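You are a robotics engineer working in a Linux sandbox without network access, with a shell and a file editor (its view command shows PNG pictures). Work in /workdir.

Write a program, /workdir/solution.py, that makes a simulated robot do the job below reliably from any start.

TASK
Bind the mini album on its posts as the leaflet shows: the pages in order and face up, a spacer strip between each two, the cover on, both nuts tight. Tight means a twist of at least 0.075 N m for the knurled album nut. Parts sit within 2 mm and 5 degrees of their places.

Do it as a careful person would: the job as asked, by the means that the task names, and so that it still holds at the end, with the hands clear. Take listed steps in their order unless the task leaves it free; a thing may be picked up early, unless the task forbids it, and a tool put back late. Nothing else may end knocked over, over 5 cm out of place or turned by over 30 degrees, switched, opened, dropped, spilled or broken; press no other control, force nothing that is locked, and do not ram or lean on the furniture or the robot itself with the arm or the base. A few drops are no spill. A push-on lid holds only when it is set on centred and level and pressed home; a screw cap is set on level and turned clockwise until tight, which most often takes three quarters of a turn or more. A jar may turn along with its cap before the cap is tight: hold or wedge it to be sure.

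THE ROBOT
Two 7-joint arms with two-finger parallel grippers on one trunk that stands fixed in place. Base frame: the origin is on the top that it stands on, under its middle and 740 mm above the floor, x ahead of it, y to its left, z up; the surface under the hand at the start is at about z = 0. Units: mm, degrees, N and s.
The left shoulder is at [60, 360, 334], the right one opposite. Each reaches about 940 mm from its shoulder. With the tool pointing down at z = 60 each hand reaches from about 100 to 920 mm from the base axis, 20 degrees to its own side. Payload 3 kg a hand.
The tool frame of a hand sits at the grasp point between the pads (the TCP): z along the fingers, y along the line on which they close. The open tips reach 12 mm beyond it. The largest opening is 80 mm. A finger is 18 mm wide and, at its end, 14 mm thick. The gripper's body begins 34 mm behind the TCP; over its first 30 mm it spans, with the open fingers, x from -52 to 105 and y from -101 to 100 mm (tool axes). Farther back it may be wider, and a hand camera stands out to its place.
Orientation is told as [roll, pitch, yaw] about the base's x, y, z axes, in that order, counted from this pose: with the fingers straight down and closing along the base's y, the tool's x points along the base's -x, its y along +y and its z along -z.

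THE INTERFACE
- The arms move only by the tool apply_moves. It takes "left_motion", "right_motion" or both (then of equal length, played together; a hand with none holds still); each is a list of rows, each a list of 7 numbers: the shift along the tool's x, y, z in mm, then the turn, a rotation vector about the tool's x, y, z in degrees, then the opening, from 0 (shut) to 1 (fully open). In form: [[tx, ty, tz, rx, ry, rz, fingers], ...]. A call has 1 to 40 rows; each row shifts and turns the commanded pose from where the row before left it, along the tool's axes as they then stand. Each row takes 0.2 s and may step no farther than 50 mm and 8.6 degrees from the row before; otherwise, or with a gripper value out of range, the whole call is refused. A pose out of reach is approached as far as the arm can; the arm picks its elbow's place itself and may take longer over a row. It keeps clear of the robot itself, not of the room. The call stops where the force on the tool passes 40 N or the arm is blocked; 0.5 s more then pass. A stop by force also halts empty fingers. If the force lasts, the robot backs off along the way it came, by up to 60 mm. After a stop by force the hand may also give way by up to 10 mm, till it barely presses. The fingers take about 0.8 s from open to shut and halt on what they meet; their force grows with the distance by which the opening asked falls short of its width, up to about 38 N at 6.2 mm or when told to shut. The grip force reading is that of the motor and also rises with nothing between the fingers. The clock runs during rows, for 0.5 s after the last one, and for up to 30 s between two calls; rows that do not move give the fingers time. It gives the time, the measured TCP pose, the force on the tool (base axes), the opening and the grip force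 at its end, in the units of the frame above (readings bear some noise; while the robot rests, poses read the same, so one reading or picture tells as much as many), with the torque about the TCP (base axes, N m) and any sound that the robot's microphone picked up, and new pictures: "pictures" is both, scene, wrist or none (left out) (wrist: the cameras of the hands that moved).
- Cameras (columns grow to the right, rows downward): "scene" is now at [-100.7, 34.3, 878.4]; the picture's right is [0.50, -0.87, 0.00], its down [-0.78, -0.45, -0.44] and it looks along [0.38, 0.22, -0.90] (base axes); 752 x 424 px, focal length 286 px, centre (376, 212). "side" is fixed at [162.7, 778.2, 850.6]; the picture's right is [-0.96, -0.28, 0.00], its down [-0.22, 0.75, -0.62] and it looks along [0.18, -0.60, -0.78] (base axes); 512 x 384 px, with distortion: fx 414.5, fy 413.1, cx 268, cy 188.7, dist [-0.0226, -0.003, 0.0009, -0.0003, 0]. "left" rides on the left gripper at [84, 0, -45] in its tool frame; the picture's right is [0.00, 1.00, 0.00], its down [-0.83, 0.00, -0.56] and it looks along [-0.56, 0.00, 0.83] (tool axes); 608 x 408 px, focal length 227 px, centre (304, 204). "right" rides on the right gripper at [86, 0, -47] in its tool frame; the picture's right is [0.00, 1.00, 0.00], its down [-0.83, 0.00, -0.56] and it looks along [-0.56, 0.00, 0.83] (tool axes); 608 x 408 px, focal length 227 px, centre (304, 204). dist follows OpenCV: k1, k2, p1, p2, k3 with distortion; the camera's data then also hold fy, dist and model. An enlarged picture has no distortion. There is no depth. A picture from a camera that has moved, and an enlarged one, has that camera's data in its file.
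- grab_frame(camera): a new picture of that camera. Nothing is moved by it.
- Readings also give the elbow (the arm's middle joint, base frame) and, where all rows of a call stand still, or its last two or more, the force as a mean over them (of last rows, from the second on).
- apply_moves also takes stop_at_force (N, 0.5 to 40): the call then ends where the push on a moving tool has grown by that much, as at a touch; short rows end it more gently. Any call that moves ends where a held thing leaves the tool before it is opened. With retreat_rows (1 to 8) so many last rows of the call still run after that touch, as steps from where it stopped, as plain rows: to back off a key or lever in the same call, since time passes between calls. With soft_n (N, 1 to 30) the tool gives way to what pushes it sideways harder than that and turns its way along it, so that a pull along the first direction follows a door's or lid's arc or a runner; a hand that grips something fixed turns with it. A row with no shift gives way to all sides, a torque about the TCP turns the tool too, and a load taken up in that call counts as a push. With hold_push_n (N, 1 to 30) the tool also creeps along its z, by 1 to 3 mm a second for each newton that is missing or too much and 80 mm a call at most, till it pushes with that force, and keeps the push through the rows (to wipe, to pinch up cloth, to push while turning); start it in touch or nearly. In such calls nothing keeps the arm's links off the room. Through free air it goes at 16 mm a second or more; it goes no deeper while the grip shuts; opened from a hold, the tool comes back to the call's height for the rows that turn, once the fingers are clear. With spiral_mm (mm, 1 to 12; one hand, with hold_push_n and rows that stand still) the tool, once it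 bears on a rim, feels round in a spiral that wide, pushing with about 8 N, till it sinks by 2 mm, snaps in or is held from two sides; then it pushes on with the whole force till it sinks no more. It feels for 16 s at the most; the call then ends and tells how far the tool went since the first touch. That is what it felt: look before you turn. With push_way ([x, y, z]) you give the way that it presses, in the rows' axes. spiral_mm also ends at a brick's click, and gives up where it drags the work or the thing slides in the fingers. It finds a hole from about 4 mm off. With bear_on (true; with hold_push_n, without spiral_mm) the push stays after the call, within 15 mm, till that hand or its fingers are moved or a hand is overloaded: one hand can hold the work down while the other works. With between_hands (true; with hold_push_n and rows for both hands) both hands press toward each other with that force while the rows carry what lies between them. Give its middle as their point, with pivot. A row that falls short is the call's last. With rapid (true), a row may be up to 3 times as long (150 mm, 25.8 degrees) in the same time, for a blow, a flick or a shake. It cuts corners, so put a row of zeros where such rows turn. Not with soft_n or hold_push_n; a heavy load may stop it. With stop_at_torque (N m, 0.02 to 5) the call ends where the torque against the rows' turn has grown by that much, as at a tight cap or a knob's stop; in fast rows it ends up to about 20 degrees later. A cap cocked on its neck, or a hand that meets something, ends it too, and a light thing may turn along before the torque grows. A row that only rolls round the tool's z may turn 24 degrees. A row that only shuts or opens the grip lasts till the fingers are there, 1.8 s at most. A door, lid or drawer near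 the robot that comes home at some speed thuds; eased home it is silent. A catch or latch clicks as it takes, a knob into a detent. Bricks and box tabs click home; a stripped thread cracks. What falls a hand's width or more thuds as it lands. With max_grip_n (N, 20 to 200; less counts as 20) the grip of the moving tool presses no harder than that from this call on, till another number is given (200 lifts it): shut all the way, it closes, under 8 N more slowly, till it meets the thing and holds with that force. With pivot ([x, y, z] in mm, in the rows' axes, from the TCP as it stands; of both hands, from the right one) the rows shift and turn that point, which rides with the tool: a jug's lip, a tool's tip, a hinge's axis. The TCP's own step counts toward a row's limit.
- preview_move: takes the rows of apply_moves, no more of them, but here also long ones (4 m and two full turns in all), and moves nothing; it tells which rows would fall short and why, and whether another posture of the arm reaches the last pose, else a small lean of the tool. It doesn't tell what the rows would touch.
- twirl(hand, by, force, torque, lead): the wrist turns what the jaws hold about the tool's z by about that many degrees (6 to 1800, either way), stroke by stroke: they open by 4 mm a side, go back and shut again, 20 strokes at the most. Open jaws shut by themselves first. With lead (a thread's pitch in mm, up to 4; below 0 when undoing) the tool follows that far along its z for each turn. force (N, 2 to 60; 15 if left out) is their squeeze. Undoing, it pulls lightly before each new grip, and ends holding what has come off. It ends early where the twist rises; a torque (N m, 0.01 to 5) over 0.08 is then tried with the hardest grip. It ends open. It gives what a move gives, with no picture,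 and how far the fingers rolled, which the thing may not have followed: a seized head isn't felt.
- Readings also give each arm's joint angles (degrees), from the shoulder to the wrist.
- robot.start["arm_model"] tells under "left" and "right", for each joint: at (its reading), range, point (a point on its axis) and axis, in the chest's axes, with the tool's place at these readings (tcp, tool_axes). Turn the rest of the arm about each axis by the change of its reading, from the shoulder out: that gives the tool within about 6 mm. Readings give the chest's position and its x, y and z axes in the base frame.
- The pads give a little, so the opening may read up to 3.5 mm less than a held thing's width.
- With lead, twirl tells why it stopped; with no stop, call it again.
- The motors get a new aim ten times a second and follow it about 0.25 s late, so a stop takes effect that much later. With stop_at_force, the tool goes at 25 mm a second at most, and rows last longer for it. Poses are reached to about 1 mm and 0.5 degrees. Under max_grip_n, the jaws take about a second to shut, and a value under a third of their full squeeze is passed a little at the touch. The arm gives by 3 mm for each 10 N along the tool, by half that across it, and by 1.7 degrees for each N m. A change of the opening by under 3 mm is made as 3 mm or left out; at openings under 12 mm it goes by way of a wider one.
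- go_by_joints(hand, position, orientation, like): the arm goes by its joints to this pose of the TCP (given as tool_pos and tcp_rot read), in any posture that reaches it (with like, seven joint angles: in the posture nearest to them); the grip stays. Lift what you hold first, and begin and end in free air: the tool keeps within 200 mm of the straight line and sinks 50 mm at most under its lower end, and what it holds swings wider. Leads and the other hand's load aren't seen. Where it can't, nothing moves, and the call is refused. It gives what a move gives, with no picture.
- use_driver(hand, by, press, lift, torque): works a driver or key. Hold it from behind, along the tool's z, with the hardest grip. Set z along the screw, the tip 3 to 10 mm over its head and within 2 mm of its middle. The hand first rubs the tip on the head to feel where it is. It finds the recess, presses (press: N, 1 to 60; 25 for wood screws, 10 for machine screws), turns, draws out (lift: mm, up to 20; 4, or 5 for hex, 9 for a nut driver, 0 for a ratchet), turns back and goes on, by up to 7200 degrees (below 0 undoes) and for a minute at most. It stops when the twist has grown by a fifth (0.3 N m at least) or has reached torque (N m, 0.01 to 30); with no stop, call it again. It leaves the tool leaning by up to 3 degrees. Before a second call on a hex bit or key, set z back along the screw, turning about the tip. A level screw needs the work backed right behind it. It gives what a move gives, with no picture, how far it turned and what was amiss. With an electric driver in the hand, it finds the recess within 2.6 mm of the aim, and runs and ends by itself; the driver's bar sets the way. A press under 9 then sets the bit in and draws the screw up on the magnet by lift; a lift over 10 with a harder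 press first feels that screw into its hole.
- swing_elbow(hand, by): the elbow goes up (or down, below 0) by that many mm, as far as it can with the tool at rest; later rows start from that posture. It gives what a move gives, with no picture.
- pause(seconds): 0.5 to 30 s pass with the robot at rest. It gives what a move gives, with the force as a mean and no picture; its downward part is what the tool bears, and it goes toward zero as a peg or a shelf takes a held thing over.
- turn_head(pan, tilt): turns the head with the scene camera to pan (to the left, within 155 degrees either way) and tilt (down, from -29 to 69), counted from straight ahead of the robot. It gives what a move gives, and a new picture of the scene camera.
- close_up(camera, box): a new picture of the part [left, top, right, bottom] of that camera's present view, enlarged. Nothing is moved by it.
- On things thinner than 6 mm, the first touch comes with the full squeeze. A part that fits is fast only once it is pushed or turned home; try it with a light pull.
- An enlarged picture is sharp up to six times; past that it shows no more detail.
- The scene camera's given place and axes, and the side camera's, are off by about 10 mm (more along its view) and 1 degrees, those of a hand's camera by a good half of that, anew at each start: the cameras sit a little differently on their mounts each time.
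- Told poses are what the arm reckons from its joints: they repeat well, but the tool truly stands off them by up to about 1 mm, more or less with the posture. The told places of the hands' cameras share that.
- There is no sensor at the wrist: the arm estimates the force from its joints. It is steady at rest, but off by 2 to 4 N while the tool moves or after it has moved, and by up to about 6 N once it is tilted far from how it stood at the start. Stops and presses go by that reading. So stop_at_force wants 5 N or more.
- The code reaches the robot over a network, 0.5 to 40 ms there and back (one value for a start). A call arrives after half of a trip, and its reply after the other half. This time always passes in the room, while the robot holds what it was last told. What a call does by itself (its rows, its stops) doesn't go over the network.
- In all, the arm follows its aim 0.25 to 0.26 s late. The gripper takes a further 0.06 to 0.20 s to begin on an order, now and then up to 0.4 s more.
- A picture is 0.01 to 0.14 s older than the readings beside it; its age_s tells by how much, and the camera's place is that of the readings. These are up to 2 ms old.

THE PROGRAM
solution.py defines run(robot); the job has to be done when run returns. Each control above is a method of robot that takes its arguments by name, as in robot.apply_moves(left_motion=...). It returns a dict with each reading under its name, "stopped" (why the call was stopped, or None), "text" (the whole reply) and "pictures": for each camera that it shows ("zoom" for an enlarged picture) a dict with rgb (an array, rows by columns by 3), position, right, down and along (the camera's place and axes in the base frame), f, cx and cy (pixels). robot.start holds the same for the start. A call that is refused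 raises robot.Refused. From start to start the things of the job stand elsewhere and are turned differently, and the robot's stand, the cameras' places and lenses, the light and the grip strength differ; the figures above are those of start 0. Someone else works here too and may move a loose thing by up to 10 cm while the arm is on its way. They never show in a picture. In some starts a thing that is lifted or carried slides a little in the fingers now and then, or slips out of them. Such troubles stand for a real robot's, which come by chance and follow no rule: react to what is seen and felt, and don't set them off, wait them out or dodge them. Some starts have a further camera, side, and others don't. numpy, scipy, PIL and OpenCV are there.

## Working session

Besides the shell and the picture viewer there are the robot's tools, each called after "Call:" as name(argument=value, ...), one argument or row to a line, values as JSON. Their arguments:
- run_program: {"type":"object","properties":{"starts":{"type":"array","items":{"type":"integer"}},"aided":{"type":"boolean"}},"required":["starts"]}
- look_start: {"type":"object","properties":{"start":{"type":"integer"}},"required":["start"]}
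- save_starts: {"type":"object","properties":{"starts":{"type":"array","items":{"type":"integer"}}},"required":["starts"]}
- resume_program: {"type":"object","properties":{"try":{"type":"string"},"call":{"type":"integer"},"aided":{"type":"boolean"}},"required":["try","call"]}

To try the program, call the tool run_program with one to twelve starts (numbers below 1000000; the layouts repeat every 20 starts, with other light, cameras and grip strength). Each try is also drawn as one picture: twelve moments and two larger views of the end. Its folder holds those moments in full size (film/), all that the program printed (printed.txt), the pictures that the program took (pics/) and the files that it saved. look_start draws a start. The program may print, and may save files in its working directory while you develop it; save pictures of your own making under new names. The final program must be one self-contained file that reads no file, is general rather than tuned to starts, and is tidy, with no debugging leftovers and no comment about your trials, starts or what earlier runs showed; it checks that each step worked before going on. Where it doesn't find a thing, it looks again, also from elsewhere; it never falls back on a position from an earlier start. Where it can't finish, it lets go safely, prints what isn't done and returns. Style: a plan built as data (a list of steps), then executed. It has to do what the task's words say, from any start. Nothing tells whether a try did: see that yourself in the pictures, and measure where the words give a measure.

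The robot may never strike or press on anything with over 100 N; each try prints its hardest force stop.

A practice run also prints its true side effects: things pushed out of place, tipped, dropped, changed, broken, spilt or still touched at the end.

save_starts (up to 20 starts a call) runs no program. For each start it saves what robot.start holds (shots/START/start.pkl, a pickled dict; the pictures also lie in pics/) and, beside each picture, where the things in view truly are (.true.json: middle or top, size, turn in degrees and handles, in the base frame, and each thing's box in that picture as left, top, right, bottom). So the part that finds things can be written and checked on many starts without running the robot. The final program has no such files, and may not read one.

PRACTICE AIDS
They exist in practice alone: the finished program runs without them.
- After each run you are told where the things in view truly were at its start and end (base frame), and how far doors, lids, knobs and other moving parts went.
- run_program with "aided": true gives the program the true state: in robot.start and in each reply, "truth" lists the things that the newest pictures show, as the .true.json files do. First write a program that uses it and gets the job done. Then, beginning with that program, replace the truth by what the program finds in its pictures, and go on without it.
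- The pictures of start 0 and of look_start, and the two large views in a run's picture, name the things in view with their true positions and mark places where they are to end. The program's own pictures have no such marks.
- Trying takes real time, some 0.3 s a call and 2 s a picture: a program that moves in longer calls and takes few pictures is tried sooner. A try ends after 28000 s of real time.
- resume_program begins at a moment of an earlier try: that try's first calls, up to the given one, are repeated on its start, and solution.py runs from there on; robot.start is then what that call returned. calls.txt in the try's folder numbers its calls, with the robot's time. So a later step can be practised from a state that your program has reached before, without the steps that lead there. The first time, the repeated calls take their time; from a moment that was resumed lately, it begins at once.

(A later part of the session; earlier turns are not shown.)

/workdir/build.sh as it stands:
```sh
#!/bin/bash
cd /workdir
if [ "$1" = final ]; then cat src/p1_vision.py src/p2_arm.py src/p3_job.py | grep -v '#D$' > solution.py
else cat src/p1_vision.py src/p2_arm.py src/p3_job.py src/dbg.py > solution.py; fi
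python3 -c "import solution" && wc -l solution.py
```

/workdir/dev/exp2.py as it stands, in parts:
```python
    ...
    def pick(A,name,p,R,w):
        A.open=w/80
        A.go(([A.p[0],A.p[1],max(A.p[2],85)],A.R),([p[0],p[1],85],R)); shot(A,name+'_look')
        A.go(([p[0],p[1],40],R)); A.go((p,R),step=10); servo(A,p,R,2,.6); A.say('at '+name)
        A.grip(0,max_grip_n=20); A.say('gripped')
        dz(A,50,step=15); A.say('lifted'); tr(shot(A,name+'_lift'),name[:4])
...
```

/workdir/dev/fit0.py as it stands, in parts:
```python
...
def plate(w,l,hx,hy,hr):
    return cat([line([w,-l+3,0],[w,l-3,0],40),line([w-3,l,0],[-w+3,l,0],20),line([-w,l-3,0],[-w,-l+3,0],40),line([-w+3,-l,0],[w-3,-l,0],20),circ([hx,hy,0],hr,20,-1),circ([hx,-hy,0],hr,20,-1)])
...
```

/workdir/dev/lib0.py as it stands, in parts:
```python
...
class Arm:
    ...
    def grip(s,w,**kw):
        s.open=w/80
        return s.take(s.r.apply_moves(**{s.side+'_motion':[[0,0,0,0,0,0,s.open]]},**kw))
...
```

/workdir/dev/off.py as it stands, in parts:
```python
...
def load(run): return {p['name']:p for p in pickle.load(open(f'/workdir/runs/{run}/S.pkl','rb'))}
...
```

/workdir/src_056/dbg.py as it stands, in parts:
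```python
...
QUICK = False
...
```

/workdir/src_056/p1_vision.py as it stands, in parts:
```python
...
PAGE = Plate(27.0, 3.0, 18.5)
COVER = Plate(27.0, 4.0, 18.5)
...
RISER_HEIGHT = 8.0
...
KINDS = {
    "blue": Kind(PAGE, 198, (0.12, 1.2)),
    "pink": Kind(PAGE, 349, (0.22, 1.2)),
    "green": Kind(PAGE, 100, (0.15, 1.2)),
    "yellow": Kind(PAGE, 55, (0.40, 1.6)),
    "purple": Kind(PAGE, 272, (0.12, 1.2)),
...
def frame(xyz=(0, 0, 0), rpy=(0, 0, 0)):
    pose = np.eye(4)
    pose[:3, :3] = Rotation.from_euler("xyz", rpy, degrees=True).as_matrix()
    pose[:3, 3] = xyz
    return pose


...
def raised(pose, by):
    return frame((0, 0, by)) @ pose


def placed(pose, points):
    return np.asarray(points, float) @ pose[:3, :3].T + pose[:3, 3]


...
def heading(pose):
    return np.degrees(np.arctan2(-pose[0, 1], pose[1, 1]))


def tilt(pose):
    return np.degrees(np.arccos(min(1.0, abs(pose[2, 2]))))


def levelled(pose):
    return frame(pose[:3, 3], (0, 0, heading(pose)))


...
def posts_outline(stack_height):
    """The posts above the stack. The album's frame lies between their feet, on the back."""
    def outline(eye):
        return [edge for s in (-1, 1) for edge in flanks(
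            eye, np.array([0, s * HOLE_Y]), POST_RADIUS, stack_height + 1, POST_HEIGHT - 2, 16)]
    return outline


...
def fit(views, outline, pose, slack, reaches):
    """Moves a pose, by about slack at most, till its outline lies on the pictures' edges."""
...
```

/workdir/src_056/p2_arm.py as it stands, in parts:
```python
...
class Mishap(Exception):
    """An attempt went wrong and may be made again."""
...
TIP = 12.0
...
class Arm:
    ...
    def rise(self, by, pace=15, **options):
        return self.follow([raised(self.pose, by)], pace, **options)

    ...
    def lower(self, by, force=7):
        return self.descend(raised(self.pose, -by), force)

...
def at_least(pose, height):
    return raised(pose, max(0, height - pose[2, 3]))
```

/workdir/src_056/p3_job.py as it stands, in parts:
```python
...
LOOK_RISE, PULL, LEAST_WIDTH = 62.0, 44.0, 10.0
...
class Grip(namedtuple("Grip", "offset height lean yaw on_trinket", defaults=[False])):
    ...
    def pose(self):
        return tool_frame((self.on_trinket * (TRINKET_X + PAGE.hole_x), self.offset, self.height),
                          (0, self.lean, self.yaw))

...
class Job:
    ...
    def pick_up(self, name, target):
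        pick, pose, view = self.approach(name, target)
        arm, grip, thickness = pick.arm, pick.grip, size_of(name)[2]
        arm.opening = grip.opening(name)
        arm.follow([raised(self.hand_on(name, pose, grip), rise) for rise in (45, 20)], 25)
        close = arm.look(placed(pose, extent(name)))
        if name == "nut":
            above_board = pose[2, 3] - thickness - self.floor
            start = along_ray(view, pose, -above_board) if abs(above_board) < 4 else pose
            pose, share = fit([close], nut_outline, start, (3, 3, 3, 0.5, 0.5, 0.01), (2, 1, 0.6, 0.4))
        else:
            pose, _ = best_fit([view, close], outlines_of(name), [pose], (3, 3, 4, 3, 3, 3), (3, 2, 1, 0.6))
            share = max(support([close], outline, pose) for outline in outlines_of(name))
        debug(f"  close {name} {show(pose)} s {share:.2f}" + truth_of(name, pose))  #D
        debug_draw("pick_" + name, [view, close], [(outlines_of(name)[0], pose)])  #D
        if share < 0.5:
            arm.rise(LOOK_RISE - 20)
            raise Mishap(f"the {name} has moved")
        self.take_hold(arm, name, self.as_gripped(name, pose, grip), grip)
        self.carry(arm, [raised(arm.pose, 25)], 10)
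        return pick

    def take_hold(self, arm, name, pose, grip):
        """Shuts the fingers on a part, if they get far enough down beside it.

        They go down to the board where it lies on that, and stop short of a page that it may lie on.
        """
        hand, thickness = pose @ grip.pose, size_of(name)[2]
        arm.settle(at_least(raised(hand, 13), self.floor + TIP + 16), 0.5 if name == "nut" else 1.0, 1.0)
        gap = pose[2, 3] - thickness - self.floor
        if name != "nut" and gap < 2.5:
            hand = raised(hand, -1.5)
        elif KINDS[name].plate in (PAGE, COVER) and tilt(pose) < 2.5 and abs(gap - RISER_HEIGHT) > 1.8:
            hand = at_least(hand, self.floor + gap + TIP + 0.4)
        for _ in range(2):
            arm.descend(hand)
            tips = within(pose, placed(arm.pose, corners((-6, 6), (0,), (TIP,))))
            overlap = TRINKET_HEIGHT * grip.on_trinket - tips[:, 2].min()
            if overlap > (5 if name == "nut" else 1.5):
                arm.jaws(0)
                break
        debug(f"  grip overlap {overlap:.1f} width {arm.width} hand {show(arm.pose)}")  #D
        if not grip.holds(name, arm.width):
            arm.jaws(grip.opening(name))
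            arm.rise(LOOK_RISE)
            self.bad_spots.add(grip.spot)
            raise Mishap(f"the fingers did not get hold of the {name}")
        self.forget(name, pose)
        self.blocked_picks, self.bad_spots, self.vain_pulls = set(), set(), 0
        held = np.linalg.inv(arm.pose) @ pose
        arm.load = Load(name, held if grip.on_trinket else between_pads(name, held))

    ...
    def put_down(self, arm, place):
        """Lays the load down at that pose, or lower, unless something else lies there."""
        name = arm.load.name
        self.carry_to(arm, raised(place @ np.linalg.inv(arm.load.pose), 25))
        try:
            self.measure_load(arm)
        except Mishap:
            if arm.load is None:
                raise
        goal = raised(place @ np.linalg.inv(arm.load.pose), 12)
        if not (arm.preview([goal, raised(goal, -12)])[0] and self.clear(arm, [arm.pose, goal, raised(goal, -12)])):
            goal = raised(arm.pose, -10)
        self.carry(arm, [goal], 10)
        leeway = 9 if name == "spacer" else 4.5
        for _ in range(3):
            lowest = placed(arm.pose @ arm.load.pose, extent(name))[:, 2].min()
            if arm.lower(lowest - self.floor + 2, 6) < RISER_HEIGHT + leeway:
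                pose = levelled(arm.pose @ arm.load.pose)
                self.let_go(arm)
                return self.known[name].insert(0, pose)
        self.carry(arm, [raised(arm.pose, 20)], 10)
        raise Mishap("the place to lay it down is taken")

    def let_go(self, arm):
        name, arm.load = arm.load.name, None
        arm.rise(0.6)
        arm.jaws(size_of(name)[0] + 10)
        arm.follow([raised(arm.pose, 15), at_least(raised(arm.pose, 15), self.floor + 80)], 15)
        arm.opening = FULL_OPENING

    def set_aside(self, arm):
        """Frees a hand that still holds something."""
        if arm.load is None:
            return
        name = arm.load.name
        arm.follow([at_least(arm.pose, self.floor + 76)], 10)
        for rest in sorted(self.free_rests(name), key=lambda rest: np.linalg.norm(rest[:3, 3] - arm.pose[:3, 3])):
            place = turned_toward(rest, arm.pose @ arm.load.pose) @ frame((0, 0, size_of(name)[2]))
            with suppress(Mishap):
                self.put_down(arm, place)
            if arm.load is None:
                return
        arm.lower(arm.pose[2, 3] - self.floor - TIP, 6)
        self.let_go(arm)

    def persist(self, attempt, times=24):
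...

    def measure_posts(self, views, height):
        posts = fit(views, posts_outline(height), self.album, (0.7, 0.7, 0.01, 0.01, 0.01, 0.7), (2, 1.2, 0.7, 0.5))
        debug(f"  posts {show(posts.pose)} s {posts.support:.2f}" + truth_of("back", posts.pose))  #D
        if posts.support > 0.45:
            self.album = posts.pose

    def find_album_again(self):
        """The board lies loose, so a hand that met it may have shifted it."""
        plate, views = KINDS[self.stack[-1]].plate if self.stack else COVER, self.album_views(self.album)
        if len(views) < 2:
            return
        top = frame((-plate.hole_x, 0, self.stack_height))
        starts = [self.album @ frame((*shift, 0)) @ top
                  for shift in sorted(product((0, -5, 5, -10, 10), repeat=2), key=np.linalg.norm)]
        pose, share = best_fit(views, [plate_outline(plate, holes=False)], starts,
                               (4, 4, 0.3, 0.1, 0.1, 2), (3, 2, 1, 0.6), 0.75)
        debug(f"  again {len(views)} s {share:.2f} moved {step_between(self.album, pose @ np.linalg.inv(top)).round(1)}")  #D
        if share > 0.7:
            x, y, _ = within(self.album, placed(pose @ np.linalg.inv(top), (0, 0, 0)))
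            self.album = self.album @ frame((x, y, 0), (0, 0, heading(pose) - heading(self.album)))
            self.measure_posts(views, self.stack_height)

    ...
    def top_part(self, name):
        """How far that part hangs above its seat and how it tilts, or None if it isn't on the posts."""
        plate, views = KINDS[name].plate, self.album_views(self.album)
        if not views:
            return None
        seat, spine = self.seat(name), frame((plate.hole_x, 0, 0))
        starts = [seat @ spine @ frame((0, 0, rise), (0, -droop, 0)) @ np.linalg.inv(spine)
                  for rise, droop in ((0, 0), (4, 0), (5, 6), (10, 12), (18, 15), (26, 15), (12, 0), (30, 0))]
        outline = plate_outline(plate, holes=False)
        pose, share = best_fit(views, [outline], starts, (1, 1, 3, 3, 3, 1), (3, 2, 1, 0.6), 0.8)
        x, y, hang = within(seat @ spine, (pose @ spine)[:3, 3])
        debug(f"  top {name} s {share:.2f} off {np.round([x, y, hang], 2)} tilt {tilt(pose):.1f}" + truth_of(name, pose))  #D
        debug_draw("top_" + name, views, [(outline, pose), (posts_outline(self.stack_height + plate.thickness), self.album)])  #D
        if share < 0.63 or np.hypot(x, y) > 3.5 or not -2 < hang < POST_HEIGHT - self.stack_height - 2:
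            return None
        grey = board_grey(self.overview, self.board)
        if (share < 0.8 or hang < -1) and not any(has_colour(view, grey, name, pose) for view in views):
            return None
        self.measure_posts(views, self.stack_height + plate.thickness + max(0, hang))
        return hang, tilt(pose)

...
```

View /tmp/a.jpg

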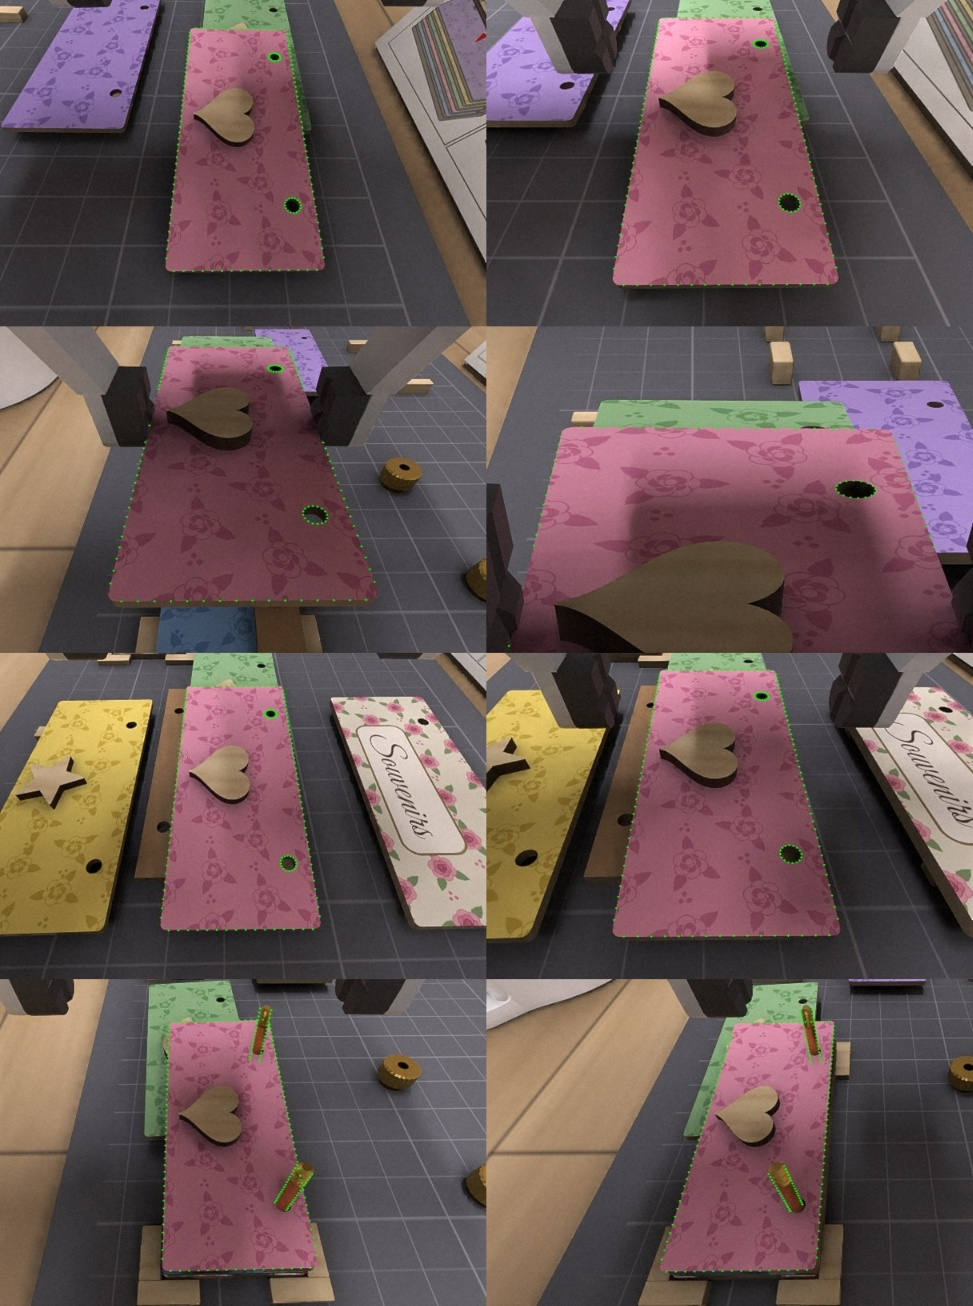

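```bash
cd /workdir; python3 - <<'E'
p='src/p3_job.py'; s=open(p).read()
def rep(a,b):
    global s
    assert s.count(a)==1,(s.count(a),a); s=s.replace(a,b)
rep('''            arm.rise(LOOK_RISE - 20)
            raise Mishap(f"the {name} has moved")''','''            arm.rise(LOOK_RISE - 20)
            self.blocked_picks.add(pick.key)
            raise Mishap(f"the {name} has moved, or is hidden from close by")''')
rep('''        They go down to the board where it lies on that, and stop short of a page that it may lie on.''',
    '''        They go down to the board where it lies on that, and stop short of another part that it may lie on.''')
rep('''        gap = pose[2, 3] - thickness - self.floor
        if name != "nut" and gap < 2.5:
            hand = raised(hand, -1.5)
        elif KINDS[name].plate in (PAGE, COVER) and tilt(pose) < 2.5 and abs(gap - RISER_HEIGHT) > 1.8:
            hand = at_least(hand, self.floor + gap + TIP + 0.4)
''','''        gap = placed(pose, (0, grip.offset, -thickness))[2] - self.floor
        on_risers = tilt(pose) < 2.5 and abs(gap - RISER_HEIGHT) < 1.8
        if name != "nut" and gap < 2.5:
            hand = raised(hand, -1.5)
        elif name != "nut" and tilt(pose) < 8 and not on_risers:
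            hand = at_least(hand, self.floor + gap + TIP + 0.4)
''')
rep('''                pose = levelled(arm.pose @ arm.load.pose)
                self.let_go(arm)
                return self.known[name].insert(0, pose)
''','''                return self.leave_loose(arm)
''')
rep('''    def set_aside(self, arm):''','''    def leave_loose(self, arm):
        self.known[arm.load.name].insert(0, levelled(arm.pose @ arm.load.pose))
        self.let_go(arm)

    def set_aside(self, arm):''')
rep('''        arm.lower(arm.pose[2, 3] - self.floor - TIP, 6)
        self.let_go(arm)
''','''        arm.lower(arm.pose[2, 3] - self.floor - TIP, 6)
        self.leave_loose(arm)
''')
rep('''    def measure_posts(self, views, height):
        posts = fit(views, posts_outline(height), self.album, (0.7, 0.7, 0.01, 0.01, 0.01, 0.7), (2, 1.2, 0.7, 0.5))''',
'''    def measure_posts(self, views, height, expected):
        posts = fit(views, posts_outline(height), expected, (0.7, 0.7, 0.01, 0.01, 0.01, 0.7), (2, 1.2, 0.7, 0.5))''')
rep('''            self.album = self.album @ frame((x, y, 0), (0, 0, heading(pose) - heading(self.album)))
            self.measure_posts(views, self.stack_height)''','''            shifted = self.album @ frame((x, y, 0), (0, 0, heading(pose) - heading(self.album)))
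            self.measure_posts(views, self.stack_height, shifted)''')
rep('''self.measure_posts(views, self.stack_height + plate.thickness + max(0, hang))''','''self.measure_posts(views, self.stack_height + plate.thickness + max(0, hang), self.album)''')
open(p,'w').write(s)
E
grep -h "^  posts" runs/05[136]_*/log.txt | awk '{print $8}' | sort -n | awk '{a[NR]=$1} END{print NR, a[1],a[5],a[10],a[20],a[40],a[int(NR/2)]}'
grep -h -A1 "^  again" runs/05[136]_*/log.txt | grep -B1 "posts.* s 0\.[0-4]" | cut -c1-130 | head -60
```

```text
451 0.21 0.48 0.49 0.52 0.53 0.80
  again 2 s 0.81 moved [-0.  -0.2  0.  -0.1  0.1  0.5]
  posts [299.1 170.1 10.8] h-0.3 t0.0 s 0.48  TRUE [280.0, 170.0, 30.0] y-90.0 t0 z[6.0, 53.0]
--
  again 2 s 0.82 moved [ 0.  -0.3  0.3  0.1  0.   0.1]
  posts [245.9 221.1 11.2] h-1.1 t0.0 s 0.48  TRUE [228.0, 220.0, 30.0] y-91.0 t0 z[6.0, 53.0]
--
  again 2 s 0.89 moved [ 0.2 -0.3  0.4  0.   0.1  0.1]
  posts [246.7 220.5 11.2] h-0.2 t0.0 s 0.49  TRUE [228.0, 220.0, 30.0] y-91.0 t0 z[6.0, 53.0]
--
  again 2 s 0.88 moved [-0.  -0.5  0.3  0.1  0.1 -0.1]
  posts [245.9 220.6 11.2] h-1.2 t0.0 s 0.48  TRUE [228.0, 220.0, 30.0] y-91.0 t0 z[6.0, 53.0]
--
  again 2 s 0.90 moved [ 0.  -0.6  0.4  0.   0.1  0.1]
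  posts [246.0 220.5 11.2] h-1.1 t0.0 s 0.48  TRUE [228.0, 220.0, 30.0] y-91.0 t0 z[6.0, 53.0]
--
  again 2 s 0.88 moved [ 0.5 -0.5  0.5  0.   0.1  0.5]
  posts [246.1 220.7 11.2] h-1.1 t0.0 s 0.46  TRUE [228.0, 220.0, 30.0] y-91.0 t0 z[6.0, 53.0]
--
  again 2 s 0.88 moved [ 0.5 -0.   0.3  0.   0.1  0.6]
  posts [246.0 220.8 11.2] h-1.2 t0.0 s 0.49  TRUE [228.0, 220.0, 30.0] y-91.0 t0 z[6.0, 53.0]
--
  again 2 s 0.89 moved [ 0.3 -0.5  0.4  0.   0.1  0.2]
  posts [246.4 220.5 11.2] h-0.7 t0.0 s 0.48  TRUE [228.0, 220.0, 30.0] y-91.0 t0 z[6.0, 53.0]
--
  again 2 s 0.89 moved [ 0.9  0.5  0.3  0.1  0.1 -0.4]
  posts [297.7 171.3 12.4] h-0.6 t0.0 s 0.49  TRUE [281.0, 171.0, 30.0] y-90.0 t0 z[6.0, 53.0]
--
  again 2 s 0.72 moved [ 6.8  0.8 -0.2 -0.1 -0.  -0. ]
  posts [306.4 172.2 11.7] h0.2 t0.0 s 0.21  TRUE [281.0, 171.0, 30.0] y-90.0 t0 z[6.0, 53.0]
```

```bash
cd /workdir; ./build.sh final; awk 'length > 120' solution.py | wc -l; grep -c "debug\|QUICK" solution.py; python3 -m pyflakes solution.py 2>&1 | head; cp solution.py dev/final_057.py; cp -r src src_057
```

```text
1807 solution.py
0
0
python3.13: No module named pyflakes
```

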